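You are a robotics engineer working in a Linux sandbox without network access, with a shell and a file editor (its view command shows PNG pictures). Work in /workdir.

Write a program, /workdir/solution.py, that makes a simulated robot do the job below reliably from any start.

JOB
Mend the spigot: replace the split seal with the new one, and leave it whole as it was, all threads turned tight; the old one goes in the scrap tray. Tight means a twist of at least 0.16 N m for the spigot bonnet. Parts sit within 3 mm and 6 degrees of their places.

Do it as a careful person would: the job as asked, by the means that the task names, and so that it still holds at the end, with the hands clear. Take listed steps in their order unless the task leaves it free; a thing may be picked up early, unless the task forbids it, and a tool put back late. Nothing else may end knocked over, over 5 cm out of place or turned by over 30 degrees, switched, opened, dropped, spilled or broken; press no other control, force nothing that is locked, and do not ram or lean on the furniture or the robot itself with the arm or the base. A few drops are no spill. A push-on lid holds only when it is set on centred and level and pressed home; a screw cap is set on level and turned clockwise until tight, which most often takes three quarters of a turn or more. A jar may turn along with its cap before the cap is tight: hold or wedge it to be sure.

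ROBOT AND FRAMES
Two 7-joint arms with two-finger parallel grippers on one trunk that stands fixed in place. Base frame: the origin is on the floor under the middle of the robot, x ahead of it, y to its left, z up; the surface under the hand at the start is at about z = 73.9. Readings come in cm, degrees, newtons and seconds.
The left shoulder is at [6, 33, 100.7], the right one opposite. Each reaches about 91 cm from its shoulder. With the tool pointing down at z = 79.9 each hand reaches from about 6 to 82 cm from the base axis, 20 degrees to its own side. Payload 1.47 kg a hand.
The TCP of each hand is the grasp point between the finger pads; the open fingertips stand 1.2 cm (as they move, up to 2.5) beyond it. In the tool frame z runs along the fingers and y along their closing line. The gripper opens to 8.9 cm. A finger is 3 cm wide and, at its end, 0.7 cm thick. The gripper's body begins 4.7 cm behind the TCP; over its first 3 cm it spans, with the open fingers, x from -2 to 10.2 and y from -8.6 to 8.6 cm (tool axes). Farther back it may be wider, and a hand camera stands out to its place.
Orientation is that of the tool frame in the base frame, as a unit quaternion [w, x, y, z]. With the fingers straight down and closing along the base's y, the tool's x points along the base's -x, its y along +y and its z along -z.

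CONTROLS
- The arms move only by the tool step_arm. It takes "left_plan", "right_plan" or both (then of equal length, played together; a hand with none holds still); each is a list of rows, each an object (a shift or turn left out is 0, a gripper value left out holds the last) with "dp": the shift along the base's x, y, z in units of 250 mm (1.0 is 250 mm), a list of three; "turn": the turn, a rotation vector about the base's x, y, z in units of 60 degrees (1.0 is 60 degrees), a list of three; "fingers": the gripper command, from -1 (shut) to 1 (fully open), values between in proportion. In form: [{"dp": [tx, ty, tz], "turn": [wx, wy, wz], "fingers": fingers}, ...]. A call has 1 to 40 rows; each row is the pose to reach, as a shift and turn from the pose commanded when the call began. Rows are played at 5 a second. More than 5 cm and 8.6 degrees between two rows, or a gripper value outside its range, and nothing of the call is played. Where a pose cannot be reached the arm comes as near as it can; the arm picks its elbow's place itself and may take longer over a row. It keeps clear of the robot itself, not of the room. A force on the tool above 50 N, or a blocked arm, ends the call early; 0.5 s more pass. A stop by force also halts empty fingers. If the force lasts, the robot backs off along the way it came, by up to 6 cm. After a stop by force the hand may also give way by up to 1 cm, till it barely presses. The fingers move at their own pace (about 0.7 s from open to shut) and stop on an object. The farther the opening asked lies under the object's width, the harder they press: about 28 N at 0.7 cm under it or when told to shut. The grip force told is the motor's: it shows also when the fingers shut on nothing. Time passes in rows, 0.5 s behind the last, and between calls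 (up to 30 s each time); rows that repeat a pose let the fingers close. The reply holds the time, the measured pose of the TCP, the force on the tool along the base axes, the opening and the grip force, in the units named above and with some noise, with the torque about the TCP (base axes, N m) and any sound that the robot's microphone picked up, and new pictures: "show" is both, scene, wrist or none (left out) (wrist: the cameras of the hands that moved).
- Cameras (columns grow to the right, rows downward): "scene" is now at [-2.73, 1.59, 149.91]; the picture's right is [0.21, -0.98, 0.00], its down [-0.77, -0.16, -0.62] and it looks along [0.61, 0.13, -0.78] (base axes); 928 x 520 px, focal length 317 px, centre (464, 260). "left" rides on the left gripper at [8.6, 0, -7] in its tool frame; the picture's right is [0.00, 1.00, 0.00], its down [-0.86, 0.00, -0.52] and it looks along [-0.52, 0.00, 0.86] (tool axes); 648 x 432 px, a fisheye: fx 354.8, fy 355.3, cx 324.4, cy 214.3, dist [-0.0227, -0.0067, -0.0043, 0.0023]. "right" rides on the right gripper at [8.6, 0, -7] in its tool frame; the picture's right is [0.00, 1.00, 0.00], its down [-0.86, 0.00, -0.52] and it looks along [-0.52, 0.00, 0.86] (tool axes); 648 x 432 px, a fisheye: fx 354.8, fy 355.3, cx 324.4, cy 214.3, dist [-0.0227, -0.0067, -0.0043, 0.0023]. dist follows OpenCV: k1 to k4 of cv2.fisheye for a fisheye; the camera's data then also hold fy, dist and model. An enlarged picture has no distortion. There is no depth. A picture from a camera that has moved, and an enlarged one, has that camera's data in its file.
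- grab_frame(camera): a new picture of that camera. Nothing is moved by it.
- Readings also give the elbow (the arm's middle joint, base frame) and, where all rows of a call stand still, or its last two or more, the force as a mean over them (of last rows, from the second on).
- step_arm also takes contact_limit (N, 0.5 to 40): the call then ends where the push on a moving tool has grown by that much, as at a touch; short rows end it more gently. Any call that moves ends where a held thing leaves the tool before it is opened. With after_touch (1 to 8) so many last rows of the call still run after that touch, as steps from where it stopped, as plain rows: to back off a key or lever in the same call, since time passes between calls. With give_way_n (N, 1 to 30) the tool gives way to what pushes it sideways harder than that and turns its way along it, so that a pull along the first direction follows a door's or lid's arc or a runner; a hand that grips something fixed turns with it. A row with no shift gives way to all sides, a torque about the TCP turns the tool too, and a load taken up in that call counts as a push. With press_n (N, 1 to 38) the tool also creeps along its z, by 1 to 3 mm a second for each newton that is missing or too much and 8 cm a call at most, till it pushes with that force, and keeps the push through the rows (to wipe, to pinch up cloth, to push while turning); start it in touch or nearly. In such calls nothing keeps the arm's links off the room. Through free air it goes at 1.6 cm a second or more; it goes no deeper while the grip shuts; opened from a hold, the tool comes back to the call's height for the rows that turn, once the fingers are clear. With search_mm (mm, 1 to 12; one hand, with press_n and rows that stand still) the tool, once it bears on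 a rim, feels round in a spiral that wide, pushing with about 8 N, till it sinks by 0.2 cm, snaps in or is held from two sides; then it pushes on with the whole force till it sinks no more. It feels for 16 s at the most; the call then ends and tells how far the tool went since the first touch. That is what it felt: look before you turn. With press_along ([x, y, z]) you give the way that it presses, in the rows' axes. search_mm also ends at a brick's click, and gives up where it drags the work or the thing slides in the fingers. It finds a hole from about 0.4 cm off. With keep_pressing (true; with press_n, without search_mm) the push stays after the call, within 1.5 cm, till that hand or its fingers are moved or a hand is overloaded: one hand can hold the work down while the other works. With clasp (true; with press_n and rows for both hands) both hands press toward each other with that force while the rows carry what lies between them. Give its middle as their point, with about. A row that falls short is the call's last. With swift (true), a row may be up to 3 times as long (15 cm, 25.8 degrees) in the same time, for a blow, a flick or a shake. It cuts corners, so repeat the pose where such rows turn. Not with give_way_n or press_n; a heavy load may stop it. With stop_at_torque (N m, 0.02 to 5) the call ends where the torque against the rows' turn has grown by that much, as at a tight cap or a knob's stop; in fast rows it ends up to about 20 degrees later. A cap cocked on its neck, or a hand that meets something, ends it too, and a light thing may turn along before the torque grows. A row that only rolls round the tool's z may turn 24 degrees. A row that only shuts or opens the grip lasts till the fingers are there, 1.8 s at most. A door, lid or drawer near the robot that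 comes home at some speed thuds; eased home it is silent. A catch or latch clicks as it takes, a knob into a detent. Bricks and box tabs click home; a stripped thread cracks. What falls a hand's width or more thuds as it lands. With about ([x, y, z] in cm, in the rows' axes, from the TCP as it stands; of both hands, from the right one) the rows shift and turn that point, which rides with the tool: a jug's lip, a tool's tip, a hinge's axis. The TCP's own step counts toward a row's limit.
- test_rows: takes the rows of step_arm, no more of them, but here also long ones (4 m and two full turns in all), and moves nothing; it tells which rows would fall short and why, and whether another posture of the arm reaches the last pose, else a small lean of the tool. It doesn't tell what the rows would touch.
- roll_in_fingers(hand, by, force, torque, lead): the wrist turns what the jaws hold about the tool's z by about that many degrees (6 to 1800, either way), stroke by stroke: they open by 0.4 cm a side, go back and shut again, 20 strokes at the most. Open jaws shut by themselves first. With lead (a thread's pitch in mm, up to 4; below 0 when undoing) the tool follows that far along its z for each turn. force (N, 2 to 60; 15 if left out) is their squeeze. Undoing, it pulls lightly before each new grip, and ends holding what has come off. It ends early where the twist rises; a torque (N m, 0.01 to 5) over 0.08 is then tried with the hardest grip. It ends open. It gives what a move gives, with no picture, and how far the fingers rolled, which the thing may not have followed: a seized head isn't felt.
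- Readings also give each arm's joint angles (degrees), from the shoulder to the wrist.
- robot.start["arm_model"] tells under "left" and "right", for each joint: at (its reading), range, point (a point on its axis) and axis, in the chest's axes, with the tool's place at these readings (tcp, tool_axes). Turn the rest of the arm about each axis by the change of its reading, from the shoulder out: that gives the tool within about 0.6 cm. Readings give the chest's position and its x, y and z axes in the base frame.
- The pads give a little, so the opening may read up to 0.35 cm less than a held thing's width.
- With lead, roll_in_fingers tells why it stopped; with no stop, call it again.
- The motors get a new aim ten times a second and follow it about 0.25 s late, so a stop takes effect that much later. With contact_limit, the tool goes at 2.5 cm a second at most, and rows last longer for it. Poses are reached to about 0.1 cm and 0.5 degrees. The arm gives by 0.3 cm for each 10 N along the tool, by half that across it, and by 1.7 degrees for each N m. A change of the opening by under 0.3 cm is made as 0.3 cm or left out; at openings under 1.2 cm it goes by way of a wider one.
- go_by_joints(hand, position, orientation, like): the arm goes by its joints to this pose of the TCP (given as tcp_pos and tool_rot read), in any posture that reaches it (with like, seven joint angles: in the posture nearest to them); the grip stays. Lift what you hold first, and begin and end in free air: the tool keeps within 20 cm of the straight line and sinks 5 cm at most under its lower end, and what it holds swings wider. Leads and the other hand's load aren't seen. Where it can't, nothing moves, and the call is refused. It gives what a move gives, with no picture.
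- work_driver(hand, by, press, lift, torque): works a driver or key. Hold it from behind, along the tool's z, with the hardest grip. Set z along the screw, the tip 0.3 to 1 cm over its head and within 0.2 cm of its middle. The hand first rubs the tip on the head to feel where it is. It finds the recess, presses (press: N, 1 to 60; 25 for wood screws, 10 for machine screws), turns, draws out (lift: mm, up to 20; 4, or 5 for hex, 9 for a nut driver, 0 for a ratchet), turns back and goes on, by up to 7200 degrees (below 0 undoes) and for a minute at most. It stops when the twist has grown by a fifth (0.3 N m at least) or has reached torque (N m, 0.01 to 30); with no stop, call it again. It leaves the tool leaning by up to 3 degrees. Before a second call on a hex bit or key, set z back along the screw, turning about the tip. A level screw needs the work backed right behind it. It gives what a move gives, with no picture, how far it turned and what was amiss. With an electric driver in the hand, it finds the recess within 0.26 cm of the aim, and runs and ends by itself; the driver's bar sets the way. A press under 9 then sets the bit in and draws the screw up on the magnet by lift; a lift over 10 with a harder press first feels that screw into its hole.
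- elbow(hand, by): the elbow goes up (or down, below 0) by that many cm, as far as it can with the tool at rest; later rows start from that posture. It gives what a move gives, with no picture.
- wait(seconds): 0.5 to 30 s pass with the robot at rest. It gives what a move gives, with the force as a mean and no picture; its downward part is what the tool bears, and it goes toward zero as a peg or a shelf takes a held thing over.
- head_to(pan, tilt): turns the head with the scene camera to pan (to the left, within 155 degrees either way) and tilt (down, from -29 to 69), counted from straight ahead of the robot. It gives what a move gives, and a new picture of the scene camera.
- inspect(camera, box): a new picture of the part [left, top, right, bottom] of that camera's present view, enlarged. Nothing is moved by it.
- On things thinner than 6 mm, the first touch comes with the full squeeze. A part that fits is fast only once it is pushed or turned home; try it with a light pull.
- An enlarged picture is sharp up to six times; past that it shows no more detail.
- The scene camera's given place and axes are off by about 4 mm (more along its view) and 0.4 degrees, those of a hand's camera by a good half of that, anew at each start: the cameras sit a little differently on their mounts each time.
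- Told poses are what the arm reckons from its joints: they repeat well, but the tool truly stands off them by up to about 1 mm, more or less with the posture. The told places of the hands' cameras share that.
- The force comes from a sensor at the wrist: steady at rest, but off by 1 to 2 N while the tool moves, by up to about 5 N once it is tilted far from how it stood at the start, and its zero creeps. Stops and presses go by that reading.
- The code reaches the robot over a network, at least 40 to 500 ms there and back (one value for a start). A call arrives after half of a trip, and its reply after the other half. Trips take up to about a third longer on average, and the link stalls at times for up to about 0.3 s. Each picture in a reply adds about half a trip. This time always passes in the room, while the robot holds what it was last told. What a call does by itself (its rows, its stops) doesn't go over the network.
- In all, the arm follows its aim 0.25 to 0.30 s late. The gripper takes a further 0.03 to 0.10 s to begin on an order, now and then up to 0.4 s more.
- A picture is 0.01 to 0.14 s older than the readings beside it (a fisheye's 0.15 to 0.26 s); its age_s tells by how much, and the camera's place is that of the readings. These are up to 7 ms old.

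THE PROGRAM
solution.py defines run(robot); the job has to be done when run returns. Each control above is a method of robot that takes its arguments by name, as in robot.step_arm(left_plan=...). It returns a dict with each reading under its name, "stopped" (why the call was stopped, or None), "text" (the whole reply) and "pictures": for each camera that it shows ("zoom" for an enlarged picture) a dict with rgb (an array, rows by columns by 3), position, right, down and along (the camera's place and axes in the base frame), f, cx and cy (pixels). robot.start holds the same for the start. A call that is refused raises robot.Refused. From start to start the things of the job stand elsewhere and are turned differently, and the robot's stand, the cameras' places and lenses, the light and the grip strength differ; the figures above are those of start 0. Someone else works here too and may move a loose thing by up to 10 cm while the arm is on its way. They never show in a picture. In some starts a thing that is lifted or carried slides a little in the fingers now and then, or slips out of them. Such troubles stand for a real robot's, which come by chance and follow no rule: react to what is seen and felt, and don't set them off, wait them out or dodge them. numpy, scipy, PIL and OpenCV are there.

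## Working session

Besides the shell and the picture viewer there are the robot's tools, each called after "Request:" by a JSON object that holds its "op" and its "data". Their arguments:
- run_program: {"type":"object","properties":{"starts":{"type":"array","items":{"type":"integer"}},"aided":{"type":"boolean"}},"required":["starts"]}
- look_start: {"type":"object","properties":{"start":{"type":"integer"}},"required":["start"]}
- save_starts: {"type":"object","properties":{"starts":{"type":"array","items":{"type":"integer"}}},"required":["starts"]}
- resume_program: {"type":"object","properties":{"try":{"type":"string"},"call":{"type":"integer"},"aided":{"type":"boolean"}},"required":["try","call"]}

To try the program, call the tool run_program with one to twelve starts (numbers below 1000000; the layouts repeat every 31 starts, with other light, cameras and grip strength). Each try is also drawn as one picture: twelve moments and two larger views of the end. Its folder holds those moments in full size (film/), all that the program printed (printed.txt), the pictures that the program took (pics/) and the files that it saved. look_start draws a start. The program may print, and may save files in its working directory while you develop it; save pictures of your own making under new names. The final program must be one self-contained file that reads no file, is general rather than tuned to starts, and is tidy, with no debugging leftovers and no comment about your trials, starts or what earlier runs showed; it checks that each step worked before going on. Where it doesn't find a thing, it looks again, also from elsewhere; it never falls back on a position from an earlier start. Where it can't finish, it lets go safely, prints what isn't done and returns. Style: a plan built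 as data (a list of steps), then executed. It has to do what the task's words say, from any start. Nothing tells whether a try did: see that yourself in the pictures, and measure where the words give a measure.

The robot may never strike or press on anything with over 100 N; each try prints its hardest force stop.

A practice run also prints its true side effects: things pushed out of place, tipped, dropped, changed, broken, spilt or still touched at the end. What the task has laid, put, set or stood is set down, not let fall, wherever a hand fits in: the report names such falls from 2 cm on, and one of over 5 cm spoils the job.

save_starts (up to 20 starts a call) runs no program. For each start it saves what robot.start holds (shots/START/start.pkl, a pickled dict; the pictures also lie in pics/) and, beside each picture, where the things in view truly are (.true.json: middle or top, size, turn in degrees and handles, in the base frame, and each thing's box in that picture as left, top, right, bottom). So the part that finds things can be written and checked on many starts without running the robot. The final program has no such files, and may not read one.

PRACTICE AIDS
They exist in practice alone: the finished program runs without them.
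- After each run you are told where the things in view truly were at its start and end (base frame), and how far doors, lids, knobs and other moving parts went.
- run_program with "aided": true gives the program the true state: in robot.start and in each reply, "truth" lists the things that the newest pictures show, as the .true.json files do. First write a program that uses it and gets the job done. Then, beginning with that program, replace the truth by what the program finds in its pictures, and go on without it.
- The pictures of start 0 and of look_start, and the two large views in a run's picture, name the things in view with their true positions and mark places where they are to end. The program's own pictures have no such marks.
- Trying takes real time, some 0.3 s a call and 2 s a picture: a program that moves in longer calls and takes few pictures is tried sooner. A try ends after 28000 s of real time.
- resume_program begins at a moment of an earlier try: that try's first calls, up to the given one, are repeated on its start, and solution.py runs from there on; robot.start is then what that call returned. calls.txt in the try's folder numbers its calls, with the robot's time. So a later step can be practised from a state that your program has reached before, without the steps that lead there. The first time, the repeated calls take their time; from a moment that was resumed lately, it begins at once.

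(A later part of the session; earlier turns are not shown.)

```bash
cd /workdir && sed -n 420,1000p dev/sol.py
```

```text
        taken = ~self.bare | self.in_tray(self.cells, 1) | self.on_plate(self.cells, 1)
        for part, pose in self.loose.items():
            taken |= apart(self.cells, pose.at(part.length / 2)) < 3
        room = ndimage.distance_transform_edt(~taken)[::2, ::2]
        return zip(self.cells[::2, ::2][room > 4.5], room[room > 4.5])

    def recognise(self, view, part, near):
        """The pose in which a close picture shows a loose part, or None."""
        found = []
        for sighting in sightings(view, part, TABLE):
            if apart(sighting.place, near) < 14:
                found.append(self._resting(view, part, sighting))
        if apart(near, self.spigot) < 14:
            found.append(self.on_spigot(view, part))
        pose, score = max(found, key=lambda pair: pair[1], default=(None, 0))
        return pose if score > 0.5 else None

    def _resting(self, view, part, sighting):
        """The likeliest way in which the part rests where it is sighted, and how well that fits."""
        droop = np.radians(part.droop)
        lying = heading(np.arange(0, 360, 15.0)) * np.cos(droop) - np.sin(droop) * UP
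        middle, found = (part.paint + part.length) / 2, []
        for axis in (UP, -UP, *lying):
            lift = -part.surface(Pose(-middle * axis, axis))[..., 2].min()
            centre = view.hit(sighting.ray, self.floor(view.hit(sighting.ray, TABLE + lift)) + lift)
            guess = Pose(centre - middle * axis, axis)
            pose, sharpness = view.fit(part, guess, 0.5 * np.eye(3)[:2], [9 * UP] if guess.lying else [], centre)
            found.append((pose, np.sqrt(sharpness * view.overlap(part, pose, sighting.patch))))
            if pose.upright and found[-1][1] > 0.77:
                break
        return max(found, key=lambda pair: pair[1])

    def on_spigot(self, view, part):
        """The likeliest pose of the part, were it upright on the spigot, and how well that fits."""
        found = [(None, 0)]
        patches = view.patches(part.colour)
        for raised in np.arange(0, 6.5, 0.8):
            guess = self.seated(part, raised)
            showing = part.above(NECK - part.seat - raised) if part.radius < BORE else part
            pose, sharpness = view.fit(showing, guess, [0.5 * UP, 0.4 * view.axes[0]])
            top = tuple(view.project(pose.at(part.length - 0.5)))
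            for patch in patches:
                if cv2.pointPolygonTest(cv2.convexHull(patch), top, False) > 0:
                    found.append((pose, np.sqrt(sharpness * view.overlap(showing, pose, patch))))
        return max(found, key=lambda pair: pair[1])


# ---------------------------------------------------------------- a hand

class Slipped(Setback):
    """The held part left the fingers."""


@dataclass
class Load:
    """A part in a hand. Its poses are in the tool's frame."""
    part: Part
    pose: Pose
    width: float
    lean: float         # of the hand that took it
    seen: Pose = None   # as the hand's camera measured it at the same moment


class Hand:
    """An arm with its gripper and its camera."""

    def __init__(self, robot, side):
        self.robot, self.side, self.reply = robot, side, robot.start
        model = robot.start['arm_model'][side]
        self.shoulder = np.add(robot.start['chest position'], model['point'][0])
        self.swing_sense = np.sign(model['axis'][0][2])
        self.roll_sense = -np.sign(np.dot(model['axis'][6], model['tool_axes'][2]))
        self.mount = np.zeros(6)    # error of the camera's place and turn, in its own axes
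        self.load = None
        outward = np.sign(self.shoulder[1]) * heading(90.0)
        self.rest = np.array([*self.shoulder[:2], TABLE + 32]) + 42 * heading(0.0) + 12 * outward

    def read(self, name):
        return np.array(self.reply[f'{self.side}_{name}'], float)

    @property
    def opening(self):
        return float(self.read('opening'))

    @property
    def rotation(self):
        return Rotation.from_quat(np.roll(self.read('tool_rot'), -1))

    @property
    def stance(self):
        """The measured pose; its yaw is counted the way that the wrist is wound."""
        tcp, (_, closing, along) = self.read('tcp_pos'), self.rotation.as_matrix().T
        wound = self.bearing(tcp) + 180 + self.roll_sense * self.read('joint angles')[6]
        yaw = wound + wrapped(angle_of(closing) - 90 - wound)
        return Stance(tcp, yaw, np.degrees(np.arctan2(-along @ heading(yaw), -along[2])))

    def bearing(self, point):
        return angle_of(point - self.shoulder)

    def unwound(self, stance):
        """The same stance, with the yaw that the wrist can reach without passing its stop."""
        bearing = self.bearing(stance.tcp)
        return replace(stance, yaw=bearing + (stance.yaw - bearing) % 360)

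    def wrist(self, stance):
        along = stance.rotation.apply(UP)
        inward = -heading(self.bearing(stance.tcp))
        return stance.tcp - 24.7 * along + 7.6 * unit(inward - (inward @ along) * along)

    def reaches(self, stance):
        return (22 < np.linalg.norm(self.wrist(stance) - self.shoulder) < WRIST_REACH
                and abs(wrapped(stance.yaw - self.bearing(stance.tcp))) > 25)

    def clearance(self, stance, opening, obstacles):
        """The least gap that gripper, camera and forearm leave to the obstacles and the table."""
        half, axes = opening / 2, stance.rotation.as_matrix()
        boxes = np.array([[(-1.5, half, -2), (1.5, half + 1.2, FINGER_TIP)],
                          [(-1.6, half, -3.5), (1.6, half + 3, -1)],
                          [(-2.2, 0, -8), (2.2, 5.7 + 0.65 * half, -3.5)],
                          [(-3.7, 0, -19), (3.7, 5.3, -8)],
                          [(3.7, 0, -12), (10.7, 1.8, -6.3)]])
        local = (obstacles - stance.tcp) @ axes
        local[:, 1] = abs(local[:, 1])
        gap = np.maximum(boxes[:, None, 0] - local, local - boxes[:, None, 1]).max(axis=2).min(initial=9)
        lowest = stance.tcp[2] + (boxes[2:] * axes[2]).min(axis=1).sum(axis=1).min()
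        wrist = self.wrist(stance)
        arm = wrist + np.outer([0, 0.15, 0.3], self.shoulder + 15 * UP - wrist)
        arm_gap = np.linalg.norm(obstacles - arm[:, None], axis=2).min(initial=99) - 6.5
        return min(gap, arm_gap, lowest - TABLE, wrist[2] - 6.5 - TABLE)

    def look(self):
        return View(self.robot.grab_frame(camera=self.side)['pictures'][self.side], self)

    def play(self, rows, **options):
        """Play the rows; returns why they were stopped, or None."""
        self.reply = self.robot.step_arm(**{f'{self.side}_plan': rows}, **options)
        stopped = self.reply['stopped']
        if self.load and (self.opening < 0.5 or 'left the tool' in (stopped or '')):
            raise Slipped(f'the {self.load.part.name} slipped out of the fingers')
        return stopped

    def move(self, goal, pace=3.0, **options):
        """Go straight to the stance, at so many cm a row; returns why it was stopped, or None."""
        start, goal = self.stance, self.unwound(goal)
        turn = abs(goal.yaw - start.yaw) + abs(goal.lean - start.lean)
        count = int(np.ceil(max(1, np.linalg.norm(goal.tcp - start.tcp) / pace, turn / 7.5)))
        path = [start.toward(goal, (i + 1) / count) for i in range(count)]
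        tcp, rotation = start.tcp, self.rotation
        for first in range(0, count, 20):
            leg = path[first:first + 20]
            rows = [{'dp': ((stance.tcp - tcp) / 25).tolist(),
                     'turn': ((stance.rotation * rotation.inv()).as_rotvec(degrees=True) / 60).tolist()}
                    for stance in leg]
            stopped = self.play(rows + rows[-1:], **options)
            if stopped:
                return stopped
            tcp, rotation = leg[-1].tcp, leg[-1].rotation
        return None

    def misses(self, goal):
        """How far the hand is off the stance; five degrees count as a cm."""
        turn = np.degrees((goal.rotation * self.rotation.inv()).magnitude())
        return max(np.linalg.norm(goal.tcp - self.stance.tcp), turn / 5)

    def settle(self, goal):
        """In free air, make good what is left of the way to the stance."""
        for _ in range(3):
            if self.misses(goal) > 0.08:
                self.move(goal)

    def nudge(self, by):
        """Shift the aim by so much, whatever the hand bears on."""
        return self.play([{'dp': (by / 25).tolist()}] * 3)

    def open_to(self, opening):
        self.play([{'fingers': float(np.clip(2 * opening / FULL_OPENING - 1, -1, 1))}] * 3)

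    def felt(self):
        self.play([{}] * 3)
        return self.read('force')

    def ease(self, unloaded):
        """Give way till the force is back at its unloaded reading."""
        for _ in range(8):
            force = self.read('force') - unloaded
            if np.linalg.norm(force) < 3:
                return
            self.nudge(force * [0.02, 0.02, 0.04])

    def release(self):
        self.load = None
        self.open_to(self.opening + 2.2)

    def roll(self, by, **options):
        """Turn the bonnet along its thread; returns why that ended, or an empty string."""
        self.reply = self.robot.roll_in_fingers(hand=self.side, by=by, lead=3 * np.sign(by).item(), **options)
        return self.reply['stopped'] or ''

    @property
    def tangled(self):
        """Has the elbow swung so far round that the shoulder is near its stop?"""
        swing = self.swing_sense * self.read('joint angles')[0] - self.bearing(self.stance.tcp)
        return abs(swing) > 85

    def untangle(self):
        """Take the plain posture, elbow up, in the same place."""
        stance = self.stance
        bearing = self.bearing(stance.tcp)
        plain = [self.swing_sense * bearing, 10, 0, 90, 0, 80, self.roll_sense * (stance.yaw - bearing - 180)]
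        self.reply = self.robot.go_by_joints(hand=self.side, position=stance.tcp.tolist(),
                                             orientation=self.read('tool_rot').tolist(),
                                             like=[float(angle) for angle in plain])


# ---------------------------------------------------------------- choosing grips and places

@dataclass(frozen=True)
class Choice:
    """A way to take or to set down a part."""
    cost: float
    hand: Hand
    stance: Stance
    width: float

    @property
    def opening(self):
        return min(max(self.width + 2.6, 4.5), FULL_OPENING)

    @property
    def hover(self):
        return self.stance.level_at(max(self.stance.tcp[2] + 6.5, TABLE + 12))


def cheapest(choices, obstacles):
    """The choice in reach that costs least, where a narrow clearance costs more; or None."""
    best, least = None, np.inf
    for choice in sorted(choices, key=lambda choice: choice.cost):
        if choice.cost >= least:
            break
        if choice.hand.reaches(choice.stance) and choice.hand.reaches(choice.hover):
            gap = min(choice.hand.clearance(choice.stance.toward(choice.hover, share), choice.opening, obstacles)
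                      for share in (0, 0.3, 0.6, 1))
            cost = choice.cost + 2 * max(2 - gap, 0) ** 2
            if gap > -0.3 and cost < least:
                best, least = choice, cost
    return best


def grips(part, pose, floor):
    """The ways to take a part: (stance, width, whether it is the upright grip)."""
    if pose.upright:
        for yaw in np.arange(0, 360, 15.0):
            yield Stance(pose.base + part.hold * UP, yaw), part.width, True
    if pose.lying:
        ways = [(angle_of(pose.axis) + turn, part.length if turn % 180 else 2 * part.radius)
                for turn in (0, 90, 180, 270)]
    else:
        ways = [(yaw, 2 * part.radius) for yaw in np.arange(0, 360, 30.0)]
    for (yaw, width), lean in product(ways, (-28, 0, 20, 35, 50, 62)):
        stance = Stance(pose.at(part.length / 2 if width == part.length else part.waist), yaw, lean)
        stance = stance.shifted(-1.2 * stance.rotation.apply(UP))
        if lean or not pose.upright:
            yield stance.level_at(max(stance.tcp[2], floor + 0.3 + stance.overhang)), width, False


def resting_lean(held, lean):
    """The lean at which a hand that took a part at this lean had best set it down: upright if it can."""
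    if abs(held.axis[1]) < 0.5:
        upright = np.degrees(np.arctan2(held.axis[0], -held.axis[2]))
        for candidate in (upright, wrapped(upright - 90), wrapped(upright + 90)):
            if -38 < candidate < 74:
                return float(np.clip(candidate, -30, 66))
    return lean


# ---------------------------------------------------------------- the job

class Job:
    """The steps of the job, and the handling that they share."""

    def __init__(self, robot):
        self.robot = robot
        self.hands = [Hand(robot, side) for side in ('left', 'right')]
        self.main = self.hands[0]   # the hand that works at the spigot
        self.bench = Bench()
        self.attempt = 0

    # -- getting about

    def look(self, hand=None):
        view = hand.look() if hand else View(self.robot.grab_frame(camera='scene')['pictures']['scene'])
        self.bench.notice(view)
        return view

    def way_is_clear(self, hand, start, goal, obstacles):
        count = int(max(apart(start.tcp, goal.tcp) / 2, abs(goal.yaw - start.yaw) / 12, 2))
        for share in np.linspace(0, 1, count + 1):
            stance = start.toward(goal, share)
            if hand.clearance(stance, hand.opening, obstacles) < 2 or stance.tcp[2] < TABLE + 7:
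                return False
            if hand.load:
                points = hand.load.part.surface(stance.from_tool(hand.load.pose)).reshape(-1, 3)
                under = obstacles[apart(obstacles, points.mean(axis=0)) < hand.load.part.length / 2 + 2.5]
                if points[:, 2].min() < under[:, 2].max(initial=TABLE + 1) + 1.8:
                    return False
        return True

    def cross(self, hand, goal):
        """Go to the stance over whatever is in the way: up, across and down."""
        start, goal = hand.stance, hand.unwound(goal)
        obstacles = self.bench.obstacles()
        path = [goal]
        sideways = apart(start.tcp, goal.tcp) > 1 or abs(goal.yaw - start.yaw) + abs(goal.lean - start.lean) > 8
        if sideways and not self.way_is_clear(hand, start, goal, obstacles):
            for z in np.arange(min(start.tcp[2], goal.tcp[2]), TABLE + 33):
                path = [start.level_at(max(z, start.tcp[2])), goal.level_at(max(z, goal.tcp[2])), goal]
                if self.way_is_clear(hand, path[0], path[1], obstacles):
                    break
        for stance in path:
            if hand.misses(stance) > 0.3 and hand.move(stance, pace=2.5 if hand.load else 3.5):
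                raise Setback(f'the {hand.side} hand met something on its way')

    def withdraw(self, hand):
        """Take the hand to its own side, out of the way."""
        if apart(hand.stance.tcp, hand.rest) > 3:
            stance = hand.stance
            self.cross(hand, Stance(hand.rest, stance.yaw + hand.bearing(hand.rest) - hand.bearing(stance.tcp)))

    def travel(self, hand, goal, opening=None):
        """Bring the hand to the stance, and check that it got there."""
        for other in self.hands:
            if other is not hand:
                self.withdraw(other)
        if opening and abs(hand.opening - opening) > 0.3:
            hand.open_to(opening)
        self.cross(hand, goal)
        if hand.misses(goal) > 1 and hand.tangled:
            self.withdraw(hand)
            hand.untangle()
            self.cross(hand, goal)
        hand.settle(goal)
        if hand.misses(goal) > 0.5:
            raise Setback(f'the {hand.side} hand cannot get to where it has to')

    def views_around(self, point):
        """Pictures from ever more places, for as long as they are asked for."""
        yield self.look()
        for ahead, left in ((0, 0), (-8, 22), (-8, -22), (-20, 0), (-8, -42), (-8, 42)):
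            place = np.array([point[0] + ahead, point[1] + left, TABLE + 27])
            hand = min(self.hands, key=lambda hand: apart(hand.shoulder, place) - 12 * (hand is self.main))
            distance, bearing = apart(place, hand.shoulder), hand.bearing(place)
            place += (np.clip(distance, 46, 58) - distance) * heading(bearing)
            for turn in (45, 135, 225, 315):
                self.travel(hand, Stance(place, bearing + turn), FULL_OPENING)
                yield self.look(hand)
            self.withdraw(hand)
            pan, tilt = angle_of(place), np.degrees(np.arctan2(75, np.hypot(*place[:2])))
            self.robot.head_to(pan=float(pan), tilt=float(tilt))
            yield self.look()

    # -- finding, taking and setting down loose parts

    def choose_grip(self, part, pose, yaw):
        """The grip that does most to bring the part to where it is needed next."""
        choices, perched = [], self.bench.perched(pose)
        for stance, width, plain in grips(part, pose, self.bench.floor(pose.base)):
            held = stance.to_tool(pose)
            after = replace(stance, lean=resting_lean(held, stance.lean)).from_tool(held)
            for hand in self.hands:
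                cost = abs(wrapped(stance.yaw - yaw)) / 120 + abs(stance.lean) / 25 + 3 * (width == part.length)
                cost += (hand is not self.main) + 1.5 * (not plain)
                if part is OLD_SEAL:
                    cost += 0.5 * max(apart(hand.shoulder, self.bench.tray.base) - 75, 0)
                elif not (plain and hand is self.main) and after.axis[2] < pose.axis[2] + 0.5:
                    cost += 6
                if plain or not perched:
                    choices.append(Choice(cost, hand, stance, width))
        fitted = self.bench.obstacles(without=part)
        return cheapest(choices, fitted)

    def examine(self, part, guess, yaw):
        """Hover over the guess and look; returns the part's pose or None."""
        grip = self.choose_grip(part, guess, yaw)
        if grip is None:
            return None
        self.travel(grip.hand, grip.hover, grip.opening)
        return self.bench.recognise(self.look(grip.hand), part, guess.base)

    def locate(self, part):
        """Find a loose part: first where it was last, then wherever a picture shows its like."""
        last = self.bench.loose[part]
        tried = []

        def guesses():
            if apart(last.base, self.bench.spigot) < 8:
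                yield self.bench.seated(part, 3)
            for view in self.views_around(last.base):
                for place in sorted(self.bench.places_of(view, part), key=lambda place: apart(place, last.base)):
                    if apart(place, last.base) < 45:
                        yield Pose(place, UP)

        for guess in chain([last], guesses()):
            looks = sum(np.linalg.norm(guess.base - place) < 4 for place in tried)
            if looks < 3:
                tried.append(guess.base)
                pose = self.examine(part, guess, WORK_YAW + 110 * (looks + self.attempt // 2))
                if pose:
                    self.bench.loose[part] = pose
                    return pose
        raise LookupError(f'the {part.name} is nowhere to be seen')

    def close_on(self, hand, part, pose, grip):
        """From above the part, go down round it and shut the fingers; check that they hold it."""
        above = hand.stance
        hand.move(grip.stance, pace=0.8, contact_limit=6)
        showing = part.above(TABLE + NECK - pose.base[2]) if self.bench.perched(pose) and part.radius < BORE else part
        if hand.misses(grip.stance) < 0.6:
            now, sharpness = hand.look().fit(showing, pose, 0.7 * np.eye(3)[:2])
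            if sharpness > 0.4 and apart(now.base, pose.base) < 0.45:
                hand.open_to(0)
                if -0.45 < hand.opening - grip.width < 0.3:
                    held = hand.stance.to_tool(pose)
                    held = Pose(held.base - [0, held.at(part.waist)[1], 0], held.axis)
                    hand.load = Load(part, held, hand.opening, grip.stance.lean)
                    return
                hand.open_to(grip.opening)
        hand.move(above)
        raise Setback(f'the {part.name} was not where the fingers went')

    def pick(self, part):
        """Take a loose part in the best grip that it offers; returns the hand that holds it."""
        pose = self.locate(part)
        for _ in range(4):
            grip = self.choose_grip(part, pose, WORK_YAW + 110 * (self.attempt // 2))
            if grip is None:
                raise Setback(f'no hand can get at the {part.name}')
            self.travel(grip.hand, grip.hover, grip.opening)
            before, pose = pose, self.bench.recognise(self.look(grip.hand), part, pose.base)
            if pose is None:
                raise Setback(f'the {part.name} is no longer where it was')
            self.bench.loose[part] = pose
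            if np.linalg.norm(pose.base - before.base) < 0.6 and pose.axis @ before.axis > 0.99:
                break
        else:
            raise Setback(f'the {part.name} does not keep still')
        hand = grip.hand
        grip = replace(grip, stance=grip.stance.shifted(pose.at(part.waist) - before.at(part.waist)))
        hand.settle(grip.hover)
        self.close_on(hand, part, pose, grip)
        del self.bench.loose[part]
        hand.load.seen, _ = self.measure_load(hand, hand.load.pose)
        if self.bench.perched(pose):
            self.pull_off(hand)
            hand.load.seen = None
        return hand

    def measure_load(self, hand, guess, span=1.0):
        """The pose of the held part in the tool's frame as the camera sees it, and its sharpness."""
        stance = hand.stance
        x, y, z = stance.rotation.as_matrix().T
        pose, sharpness = hand.look().fit(hand.load.part, stance.from_tool(guess), [0.6 * span * x, span * z],
                                          [14 * span * y], stance.tcp + 1.2 * z)
        return stance.to_tool(pose), sharpness

    def follow_slide(self, hand):
        """Correct the held part's pose if it has slid in the fingers."""
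        load = hand.load
        _, unmoved = self.measure_load(hand, load.seen, span=0.05)
        seen, sharpness = self.measure_load(hand, load.seen)
        if sharpness < 0.45 or abs(hand.opening - load.width) > 0.35:
            load.seen = None
            raise Setback(f'the {load.part.name} has slid too far in the fingers')
        if sharpness > unmoved + 0.08:
            load.pose = Pose(load.pose.base + seen.base - load.seen.base,
                             unit(load.pose.axis + seen.axis - load.seen.axis))
            load.seen = seen

    def placing(self, hand, spot, yaw, lean):
        """The stance in which the held part, or else a finger, just touches down at the spot."""
        part, stance = hand.load.part, Stance(np.zeros(3), yaw, lean)
        pose = stance.from_tool(hand.load.pose)
        below = max(-part.surface(pose)[..., 2].min(), stance.overhang)
        return stance.shifted(spot - pose.at(1.2)).level_at(self.bench.floor(spot) + below)

    def choose_spot(self, hand, near):
        """A bare spot for the held part, near the point and where the main hand can take it again."""
        lean, choices = resting_lean(hand.load.pose, hand.load.lean), []
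        spots = sorted(((apart(spot, near) / 8 + 0.6 * max(9 - room, 0), spot)
                        for spot, room in self.bench.free_spots()
                        if 47 < apart(spot, self.main.shoulder) < 62 and apart(spot, hand.shoulder) < 66),
                       key=lambda pair: pair[0])
        for (cost, spot), yaw in product(spots[:80], np.arange(0, 360, 30.0)):
            stance = self.placing(hand, spot, yaw, lean)
            after = stance.from_tool(hand.load.pose)
            cost += abs(wrapped(yaw - WORK_YAW)) / 120 + 4 * abs(after.axis @ heading(self.main.bearing(spot)))
            choices.append(Choice(cost, hand, stance, hand.opening))
        return cheapest(choices, self.bench.obstacles())

    def choose_tray_stance(self, hand):
        """A way to set the held part down in the middle of the tray, or None."""
        lean = resting_lean(hand.load.pose, hand.load.lean)
        choices = [Choice(tilt / 10 + abs(wrapped(yaw - hand.stance.yaw)) / 120, hand,
                          self.placing(hand, self.bench.tray.base, yaw, lean + tilt), hand.opening)
                   for yaw, tilt in product(np.arange(0, 360, 15.0), (0, 12, 20, 27, 34))]
        return cheapest(choices, self.bench.obstacles())

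    def set_down(self, hand, choose):
        """Carry the held part to the chosen place, lower it till it touches and let it go."""
        choice = choose()
        for _ in range(3):
            if choice is None:
                return False
            self.travel(hand, choice.hover)
            self.look(hand)
            planned, choice = choice, choose()
            if choice and apart(choice.stance.tcp, planned.stance.tcp) < 4.5:
                choice = planned if choice.hand.misses(choice.hover) > 1.5 else choice
                break
        else:
            raise Setback('the place to set down does not stay the same')
        hand.settle(choice.hover)
        touched = (hand.move(choice.stance.shifted(1.2 * UP), pace=0.8, contact_limit=4)
                   or hand.move(choice.stance.shifted(-1.0 * UP), pace=0.2, contact_limit=3))
        if not touched or hand.stance.tcp[2] > choice.stance.tcp[2] + 1.8:
            hand.move(choice.hover)
            raise Setback(f'the {hand.load.part.name} did not touch down where it should')
        self.bench.loose[hand.load.part] = hand.stance.from_tool(hand.load.pose)
        hand.release()
        hand.move(choice.hover, pace=2)
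        return True

    def put_by(self, hand, near):
        if not self.set_down(hand, lambda: self.choose_spot(hand, near)):
            raise Setback(f'there is no room to set the {hand.load.part.name} down')

    def holder(self):
        return next((hand for hand in self.hands if hand.load), None)

    def fetch(self, part):
        """Get the part upright into the main hand; stand it up or bring it nearer first if need be."""
        for _ in range(6):
            hand = self.holder() or self.pick(part)
            load = hand.load
            if hand is self.main and load.seen and load.lean == 0 and load.pose.axis[2] < -0.97:
                return hand
            self.put_by(hand, hand.stance.tcp)
        raise Setback(f'the {part.name} cannot be brought upright')

    def after_slip(self):
        """Let the fallen part come to rest, and note where to look for it."""
        hand = self.holder()
        part, hand.load = hand.load.part, None
        self.bench.loose[part] = Pose(np.array([*hand.stance.tcp[:2], TABLE]), UP)
        hand.open_to(FULL_OPENING / 2 + part.radius)
        self.robot.wait(seconds=1.5)

    # -- at the spigot

    def over_spigot(self, height, yaw=WORK_YAW):
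        return Stance(self.bench.spigot + height * UP, yaw)

    def gauge(self, part):
        """Look at a part on the spigot; returns its pose and how far it is off its seat."""
        self.travel(self.main, self.over_spigot(part.seat + part.length + 3.5), max(part.width + 2.6, 4.5))
        pose, score = self.bench.on_spigot(self.look(self.main), part)
        if score < 0.5:
            return None, np.inf
        return pose, np.linalg.norm(pose.base - self.bench.seated(part).base)

    def pull_off(self, hand):
        """Draw the held part straight up till it is free of the spigot."""
        start, unloaded = hand.stance, hand.felt()
        for _ in range(25):
            force = hand.read('force') - unloaded
            if force[2] < -42:
                break
            hand.nudge(0.4 * UP + force * [0.015, 0.015, 0])
            if hand.stance.tcp[2] > start.tcp[2] + 0.7 and abs(hand.read('force')[2] - unloaded[2]) < 2:
                below = hand.stance.from_tool(hand.load.pose).base[2]
                top = max([NECK] + [part.seat + part.length for part in self.bench.fitted])
                hand.move(start.level_at(hand.stance.tcp[2] + max(TABLE + top + 2 - below, 0)), pace=0.8)
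```

```bash
cd /workdir && cat dev/ts1.py dev/pk.py && sed -n 1,80p dev/a1.py
```

```text
# survey on the saved starts
import sys,time,pickle,json,glob; sys.path.insert(0,'dev')
from sol import *; from pk import sheet
np.set_printoptions(precision=1,suppress=True,linewidth=200)
class R: pass
ims=[]
for s in range(31):
    r=R(); r.start=pickle.load(open(f'shots/{s}/start.pkl','rb')); T={}
    for f in glob.glob(f'shots/{s}/pics/*.true.json'):
        for t in json.load(open(f))['things']: T[t['name']]=np.array(t.get('centre',[0,0,0]))
    j=Job(r); V=[View(p) for p in r.start['pictures'].values()]; b=j.bench
    for v in V: b.notice(v)
    for v in V: b.notice(v)
    sp=[[x.place for x in j.sight_spigot(v)] for v in V]; se=[b.places_of(v,NEW_SEAL) for v in V]
    def f(L,n): return ' | '.join(' '.join(str((p-T[n])[:2]) for p in l) for l in L) if n in T else '?'
    print(s,'SP',f(sp,'spigot bonnet'),' SEAL',f(se,'new seal'),' TRAY',None if not b.tray else (b.tray.base-T['scrap tray'])[:2])
    im=np.dstack([b.bare*150]*3).astype(np.uint8); o=b.obstacles()
    for p in o:
        i,k=int(p[0]-10),int(p[1]+80)
        if 0<=i<105 and 0<=k<161: im[i,k]=(0,0,min(255,int(60+7*(p[2]-74))))
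    ims.append(cv2.resize(im[::-1,::-1],None,fx=2,fy=2,interpolation=cv2.INTER_NEAREST))
sheet(ims,6,210)
import sys,pickle,glob,cv2,numpy as np
def loadpics(run):
    f=sorted(glob.glob(f'/workdir/runs/{run}*/pics.pkl'))[0] if '_' not in run else f'/workdir/runs/{run}/pics.pkl'
    L=pickle.load(open(f,'rb'))
    for e in L: e['pic']['rgb']=cv2.imdecode(e['pic']['rgb'],1)
    return L
def sheet(ims,cols,H,out='/tmp/a.png'):
    ims=[cv2.resize(i,(int(i.shape[1]*H/i.shape[0]),H),interpolation=cv2.INTER_AREA) for i in ims]
    W=max(i.shape[1] for i in ims); rows=(len(ims)+cols-1)//cols
    M=np.zeros((rows*H,cols*W,3),np.uint8)
    for k,i in enumerate(ims): M[k//cols*H:(k//cols+1)*H,k%cols*W:k%cols*W+i.shape[1]]=i
    cv2.imwrite(out,M)
def label(e):
    im=e['pic']['rgb'][:,:,::-1]
    if e['cam']!='scene': im=im[::-1,::-1]
    im=im.copy(); cv2.putText(im,'%d %s'%(e['n'],e['tag']),(5,im.shape[0]-10),0,0.9,(0,0,255),2); return im
if __name__=='__main__':
    L=loadpics(sys.argv[1]); ns=[int(a) for a in sys.argv[4:]]
    print([(e['n'],e['tag']) for e in L] if not ns else '')
    sheet([label(e) for e in L if not ns or e['n'] in ns],int(sys.argv[2]),int(sys.argv[3]))
import numpy as np, cv2, pickle
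from scipy.spatial.transform import Rotation
UP=np.array([0,0,1.0])
def turn_of(yaw,lean=0.0): return Rotation.from_euler('ZY',[yaw,180.0+lean],degrees=True)
LOG=open('log.txt','w')
def log(*a): print(*a,file=LOG,flush=True)
class Hand:
    def __init__(s,rig,side):
        s.rig=rig; s.side=side
        m=rig.robot.start['arm_model'][side]
        s.shoulder=np.array(m['point'][0])+rig.robot.start['chest position']
        s.sense=-np.sign(np.dot(m['axis'][6],np.array(m['tool_axes'])[2]))
    def read(s,k): return s.rig.reply[s.side+'_'+k]
    @property
    def pos(s): return np.array(s.read('tcp_pos'),float)
    @property
    def rot(s):
        w,x,y,z=s.read('tool_rot'); return Rotation.from_quat([x,y,z,w])
    def bearing(s,p): return np.degrees(np.arctan2(p[1]-s.shoulder[1],p[0]-s.shoulder[0]))
    @property
    def yaw(s):
        y=s.rot.apply([0,1,0]); a=np.degrees(np.arctan2(-y[0],y[1]))
        ref=s.bearing(s.pos)+180+s.sense*s.read('joint angles')[6]
        return ref+(a-ref+180)%360-180
    def go(s,p=None,yaw=None,lean=0,opening=None,pace=4.0,hold=1,**kw):
        p0,R0,y0=s.pos,s.rot,s.yaw
        p=p0 if p is None else np.array(p,float)
        yaw=y0 if yaw is None else s.bearing(p)+(yaw-s.bearing(p))%360
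        rest=(turn_of(yaw-y0,180)*R0).inv()*turn_of(yaw,lean)
        n=int(np.ceil(max(1,np.linalg.norm(p-p0)/pace,(abs(yaw-y0)+np.degrees(rest.magnitude()))/8)))
        done=0; pa,Ra=p0,R0
        while done<n:
            m=min(n-done,20); rows=[]
            for i in range(done+1,done+m+1):
                t=i/n; pt=p0+(p-p0)*t; Rt=turn_of((yaw-y0)*t,180)*R0*Rotation.from_rotvec(rest.as_rotvec()*t)
                row={'dp':((pt-pa)/25).tolist(),'turn':((Rt*Ra.inv()).as_rotvec(degrees=True)/60).tolist()}
                if opening is not None: row['fingers']=float(np.clip(opening/4.45-1,-1,1))
                rows.append(row)
            done+=m; pa,Ra=pt,Rt
            if done==n: rows+=[rows[-1]]*hold
            r=s.rig.call('step_arm',**{s.side+'_plan':rows},**(kw if done==n else {k:v for k,v in kw.items() if k!='show'}))
            if r['stopped']: return r
        if np.linalg.norm(s.pos-p)>0.5 and 'press_n' not in kw: log('SHORT',p,s.pos)
        return r
    def fingers(s,opening,**kw):
        return s.rig.call('step_arm',**{s.side+'_plan':[{'fingers':float(np.clip(opening/4.45-1,-1,1))}]*3},**kw)
class Rig:
    def __init__(s,robot):
        s.robot=robot; s.reply=robot.start; s.T={}; s.n=0; s.held=None; s.pics=[]
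        s.note(robot.start)
        s.left=Hand(s,'left'); s.right=Hand(s,'right')
    def note(s,r):
        for t in r.get('truth') or []: s.T[t['name']]=t
    def call(s,name,**kw):
        r=getattr(s.robot,name)(**kw); s.n+=1
        if 'left_tcp_pos' in r: s.reply=r
        s.note(r); h=s.left
        txt='%d %s t=%.1f p=%s yaw=%.1f F=%s T=%s o=%.2f g=%.0f j=%s'%(s.n,name,s.reply['clock'],h.pos.tolist(),h.yaw,h.read('force'),h.read('ft_torque')[2],h.read('opening'),h.read('grasp_force'),[round(a) for a in h.read('joint angles')])
        if s.held:
            t=[t for t in r.get('truth') or [] if t['name']==s.held]
            if t: txt+=' HELD %s tilt %s'%(np.round(h.rot.inv().apply(t[0]['centre']-h.pos),2),t[0]['tilt'])
        extra={k:v for k,v in r.items() if not k.startswith(('left','right','chest','head','clock','text','pictures','truth')) and v}
        log(txt,extra or '')
        for c,p in (r.get('pictures') or {}).items():
            q=dict(p); q['rgb']=cv2.imencode('.png',p['rgb'])[1]
            s.pics.append(dict(n=s.n,cam=c,pic=q,pos=h.pos,quat=h.read('tool_rot'),opening=h.read('opening'),truth=r.get('truth'),held=s.held,tag=s.tag))
        return r
    tag=''
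    def at(s,name): return np.array(s.T[name]['centre'],float)
def run(robot):
    g=Rig(robot)
    try: job(g)
    except AssertionError as e: print('FAIL',e)
    finally: pickle.dump(g.pics,open('pics.pkl','wb'))
def job(g):
    h=g.left; W=90
    g.right.go([30,-35,112]); h.go([30,38,112],yaw=30)
    g.tag='survey'; g.call('head_to',pan=5,tilt=48)
    S=g.at('spigot bonnet')*[1,1,0]
    h.go(S+[-14,8,104],yaw=10,show='wrist')
```

```bash
cd /workdir && sed -n 1000,1300p dev/sol.py
```

```text
                hand.move(start.level_at(hand.stance.tcp[2] + max(TABLE + top + 2 - below, 0)), pace=0.8)
                return
        hand.ease(unloaded)
        raise Setback(f'the {hand.load.part.name} does not come off')

    def aligned(self, hand, height):
        """The stance that has the held part upright on the spigot's axis, its base at this height."""
        stance = Stance(np.zeros(3), WORK_YAW, resting_lean(hand.load.pose, 0))
        return stance.shifted(self.bench.spigot + height * UP - stance.from_tool(hand.load.pose).base)

    def lower_on(self, part, first, last):
        """Fetch the part and lower it over what begins at the first height, down to the last."""
        hand = self.fetch(part)
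        self.travel(hand, self.aligned(hand, first + 2))
        self.follow_slide(hand)
        hand.move(self.aligned(hand, first + 1), pace=0.5)
        hand.settle(self.aligned(hand, first + 1))
        unloaded, goal = hand.felt(), self.aligned(hand, last)
        hand.move(goal.shifted(-0.6 * UP), pace=0.25, contact_limit=4)
        if hand.stance.tcp[2] > goal.tcp[2] + 0.35:
            hand.play([{}] * 5, press_n=9, search_mm=5)
        if hand.stance.tcp[2] > goal.tcp[2] + 0.35:
            hand.ease(unloaded)
            hand.move(self.aligned(hand, first + 2), pace=0.8)
            hand.load.seen = None
            raise Setback(f'the {part.name} does not go on')
        return hand, unloaded

    def push_home(self, hand, z, unloaded):
        """Push straight down till the TCP is at this level and stops, or the force is at its limit."""
        for _ in range(30):
            before, force = hand.stance.tcp[2], hand.read('force') - unloaded
            if force[2] > HARDEST_PUSH - 2:
                break
            step = min(0.4, (HARDEST_PUSH - force[2]) / 20)
            if hand.nudge(force * [0.015, 0.015, 0] - step * UP):
                break
            if before - 0.05 < hand.stance.tcp[2] < z + 0.15 and force[2] > 15:
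                break
        hand.ease(unloaded)

    def leave_on_spigot(self, hand):
        """Let go of the part and rise; until it is seen to be seated, it counts as loose."""
        part = hand.load.part
        self.bench.loose[part] = hand.stance.from_tool(hand.load.pose)
        hand.release()
        hand.move(hand.stance.shifted(2.5 * UP), pace=1)

    def count_as_fitted(self, part):
        del self.bench.loose[part]
        self.bench.fitted.append(part)

    def sight_spigot(self, view):
        """Where a picture shows the closed spigot, and how sharply."""
        for sighting in sightings(view, BONNET, TABLE + BONNET.seat):
            if self.bench.bare_round(sighting.place, 9) > 0.45 and self.bench.bare_round(sighting.place, 2) < 0.9:
                yield sighting

    # -- the steps

    def survey(self):
        """Find the spigot, the tray and the new seal."""
        bench, pictures = self.bench, self.robot.start['pictures']
        views = [View(picture) for picture in pictures.values()] if self.attempt == 0 else []
        for view in views:
            bench.notice(view)
        ahead = np.array([55.0, 0.0, TABLE])
        for view in self.views_around(ahead):
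            views.append(view)
            spigot = agreed([[s.place for s in self.sight_spigot(view)] for view in views])
            seal = agreed([bench.places_of(view, NEW_SEAL) for view in views])
            if spigot is not None and seal is not None and bench.tray:
                bench.spigot = np.array([*spigot[:2], TABLE])
                bench.loose[NEW_SEAL] = Pose(seal, UP)
                self.main = min(self.hands, key=lambda hand: apart(hand.shoulder, spigot))
                return
        raise LookupError('the spigot, the tray and the new seal are not all to be seen')

    def measure(self):
        """Look at the bonnet from all sides: that fixes the spigot's axis and the camera's mount."""
        bench, hand = self.bench, self.main
        bearing, high = hand.bearing(bench.spigot), CLOSED.seat + CLOSED.length + 4
        self.travel(hand, self.over_spigot(high + 2, bearing + 45).shifted(-5 * heading(bearing)), FULL_OPENING)
        near = [s.place for s in sightings(self.look(hand), BONNET, TABLE + BONNET.seat)
                if apart(s.place, bench.spigot) < 4]
        if not near:
            raise Setback('the bonnet is not seen from close by')
        bench.spigot = np.array([*near[0][:2], TABLE])

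        stances = [self.over_spigot(high, bearing + turn) for turn in (45, 135, 225, 315)]
        rows, sides, pipe = [np.diag([0, 0, 4, 4, 4, 4, 4, 4])], [np.zeros(8)], 0
        around = heading(np.arange(0, 360, 5.0))
        for stance in stances + [self.over_spigot(high - 5.5)]:
            self.travel(hand, stance)
            view = self.look(hand)
            pose, sharpness = view.fit(CLOSED, bench.seated(CLOSED), view.axes * [[0.9], [0.9], [1.2]])
            if sharpness < 0.5:
                raise Setback('the bonnet does not show clearly')
            lever = view.axes @ (pose.at(4.0) - view.origin)
            weight = np.array([30, 30, 8])
            rows.append(np.c_[view.axes[:, :2], -np.eye(3), np.radians(np.cross(np.eye(3), lever))] * weight[:, None])
            sides.append(view.axes @ (pose.base - bench.seated(CLOSED).base) * weight)
            ring = bench.spigot + 5.5 * UP + np.array([3.3, 4.2])[:, None, None] * around
            pipe = np.maximum(pipe, view.sample(view.light, view.project(ring)).mean(axis=0))
        errors = np.linalg.lstsq(np.vstack(rows), np.concatenate(sides), rcond=None)[0]
        bench.spigot = bench.spigot + [*errors[:2], 0]
        bench.pipe = around[np.argmin(ndimage.uniform_filter1d(pipe, 9, mode='wrap'))]
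        hand.mount = hand.mount + errors[2:]

    def back_off_thread(self, hand):
        """Unscrew the bonnet that is between the fingers, and lift it off."""
        for call in range(6):
            if 'come off' in hand.roll(-1800, force=30 if call < 3 else 55):
                break
        else:
            hand.open_to(FULL_OPENING)
            raise Setback('the bonnet does not come off its thread')
        hand.load = Load(BONNET, Pose(BONNET.hold * UP, -UP), hand.opening, 0)
        self.bench.fitted = [part for part in self.bench.fitted if part is not BONNET]
        self.bench.loose.pop(BONNET, None)
        self.pull_off(hand)

    def grip_fitted(self, part):
        pose, _ = self.gauge(part)
        if pose is None:
            raise Setback(f'the {part.name} is not seen on the spigot')
        grip = Choice(0, self.main, Stance(np.array([*self.bench.spigot[:2], pose.base[2] + part.hold]), WORK_YAW),
                      part.width)
        self.close_on(self.main, part, Pose(grip.stance.tcp - part.hold * UP, UP), grip)

    def unscrew(self):
        if BONNET in self.bench.fitted:
            self.grip_fitted(BONNET)
            self.main.load = None
            self.back_off_thread(self.main)

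    def draw_out(self, part):
        if part in self.bench.fitted:
            self.grip_fitted(part)
            self.bench.fitted.remove(part)
        if self.main.load:
            self.pull_off(self.main)

    def set_aside(self, part):
        for _ in range(3):
            if self.holder():
                self.put_by(self.holder(), self.bench.spigot)
            if not self.bench.perched(self.locate(part)):
                return
            self.pick(part)
        raise Setback(f'the {part.name} is still on the spigot')

    def scrap(self, part):
        for _ in range(4):
            hand = self.holder()
            if hand and not self.set_down(hand, lambda: self.choose_tray_stance(hand)):
                self.put_by(hand, self.bench.tray.base)
            pose = self.locate(part)
            if self.bench.in_tray(pose.at(part.length / 2), -1) and pose.base[2] < TABLE + 5:
                return
            self.pick(part)
        raise Setback(f'the {part.name} is not in the tray')

    def fit_seal(self, part):
        hand, unloaded = self.lower_on(part, NECK, NECK - 0.6)
        self.push_home(hand, self.aligned(hand, part.seat).tcp[2], unloaded)
        self.leave_on_spigot(hand)
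        for _ in range(3):
            pose, off = self.gauge(part)
            if off < 0.2:
                return self.count_as_fitted(part)
            if pose is None or pose.base[2] > TABLE + NECK - 0.3:
                break
            hand.open_to(0)
            touch = self.over_spigot(part.seat + part.length + FINGER_TIP)
            unloaded = hand.felt()
            hand.move(touch, pace=0.3, contact_limit=4)
            self.push_home(hand, touch.tcp[2], unloaded)
            hand.move(hand.stance.shifted(2 * UP))
        raise Setback(f'the {part.name} is not home in its seat')

    def fit_stem(self, part):
        hand, unloaded = self.lower_on(part, NEW_SEAL.seat + NEW_SEAL.length, part.seat)
        hand.ease(unloaded)
        self.leave_on_spigot(hand)
        if self.gauge(part)[1] > 0.3:
            raise Setback(f'the {part.name} does not stand in its place')
        self.count_as_fitted(part)

    def screw_on(self):
        hand, _ = self.lower_on(BONNET, STEM.seat + STEM.length, NECK - 0.2)
        hand.load = None
        self.bench.loose[BONNET] = self.bench.seated(BONNET, 1)
        tight = any('torque asked' in hand.roll(1800, force=30, torque=TIGHTEN_TO) for _ in range(4))
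        hand.open_to(FULL_OPENING)
        hand.move(hand.stance.shifted(3 * UP), pace=1)
        pose, off = self.gauge(BONNET)
        if tight and off < 0.25:
            return self.count_as_fitted(BONNET)
        if pose and pose.base[2] < TABLE + NECK - 0.35:
            self.grip_fitted(BONNET)
            hand.load = None
            self.back_off_thread(hand)
        raise Setback('the bonnet did not run down its thread')

    def prove_tight(self):
        """Twist the bonnet once more by hand, and read what it bears."""
        hand = self.main
        self.grip_fitted(BONNET)
        hand.load = None
        hand.felt()
        idle, borne = hand.read('ft_torque')[2], 0
        for _ in range(20):
            hand.play([{'turn': [0, 0, -1 / 60]}] * 3)
            borne = hand.read('ft_torque')[2] - idle
            if borne > 0.8 * TIGHTEN_TO:
                break
        hand.release()
        if borne < 1.25 * TIGHT:
            hand.roll(720, force=40, torque=TIGHTEN_TO)
            hand.open_to(FULL_OPENING)
            hand.move(hand.stance.shifted(5 * UP), pace=1)
            raise Setback('the bonnet was not tight yet')

    def stand_clear(self):
        hand = self.holder()
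        if hand:
            self.put_by(hand, hand.stance.tcp)
        for hand in self.hands:
            self.withdraw(hand)

    def carry_out(self, action, *arguments):
        """Do a step, again after each setback; returns why it could not be done, or None."""
        trouble = None
        for self.attempt in range(ATTEMPTS):
            try:
                action(self, *arguments)
                return None
            except LookupError as error:
                return str(error)
            except (Setback, self.robot.Refused) as error:
                trouble = str(error)
                print(f'Setback: {trouble}.')
                if isinstance(error, Slipped):
                    self.after_slip()
        return trouble


def agreed(places_by_view):
    """The place on which most pictures agree, at least two of them; or None."""
    groups = [[other for places in places_by_view for other in places if apart(other, place) < 2.5]
              for place in chain(*places_by_view)]
    group = max(groups, key=len, default=[])
    return np.mean(group, axis=0) if len(group) > 1 else None


@dataclass(frozen=True)
class Step:
    words: str
    action: callable
    arguments: tuple = ()
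    needed: bool = True     # whether the later steps depend on it


PLAN = [
    Step('find the spigot, the tray and the new seal', Job.survey),
    Step('measure the spigot', Job.measure),
    Step('unscrew the bonnet', Job.unscrew),
    Step('set the bonnet aside', Job.set_aside, (BONNET,)),
    Step('lift the stem out', Job.draw_out, (STEM,)),
    Step('set the stem aside', Job.set_aside, (STEM,)),
    Step('pull the split seal out', Job.draw_out, (OLD_SEAL,)),
    Step('put the split seal in the scrap tray', Job.scrap, (OLD_SEAL,), needed=False),
    Step('push the new seal home', Job.fit_seal, (NEW_SEAL,)),
    Step('put the stem back', Job.fit_stem, (STEM,)),
    Step('screw the bonnet on', Job.screw_on),
    Step('check that the bonnet is tight', Job.prove_tight),
]


def run(robot):
    job, undone = Job(robot), []
    for number, step in enumerate(PLAN):
        trouble = job.carry_out(step.action, *step.arguments)
        if trouble:
            undone.append(f'{step.words} ({trouble})')
            if step.needed:
                undone += [later.words for later in PLAN[number + 1:]]
                break
    trouble = job.carry_out(Job.stand_clear)
    if trouble:
        undone.append(f'clear the hands ({trouble})')
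    print('Not done: ' + '; '.join(undone) + '.' if undone else 'The spigot is mended.')
```

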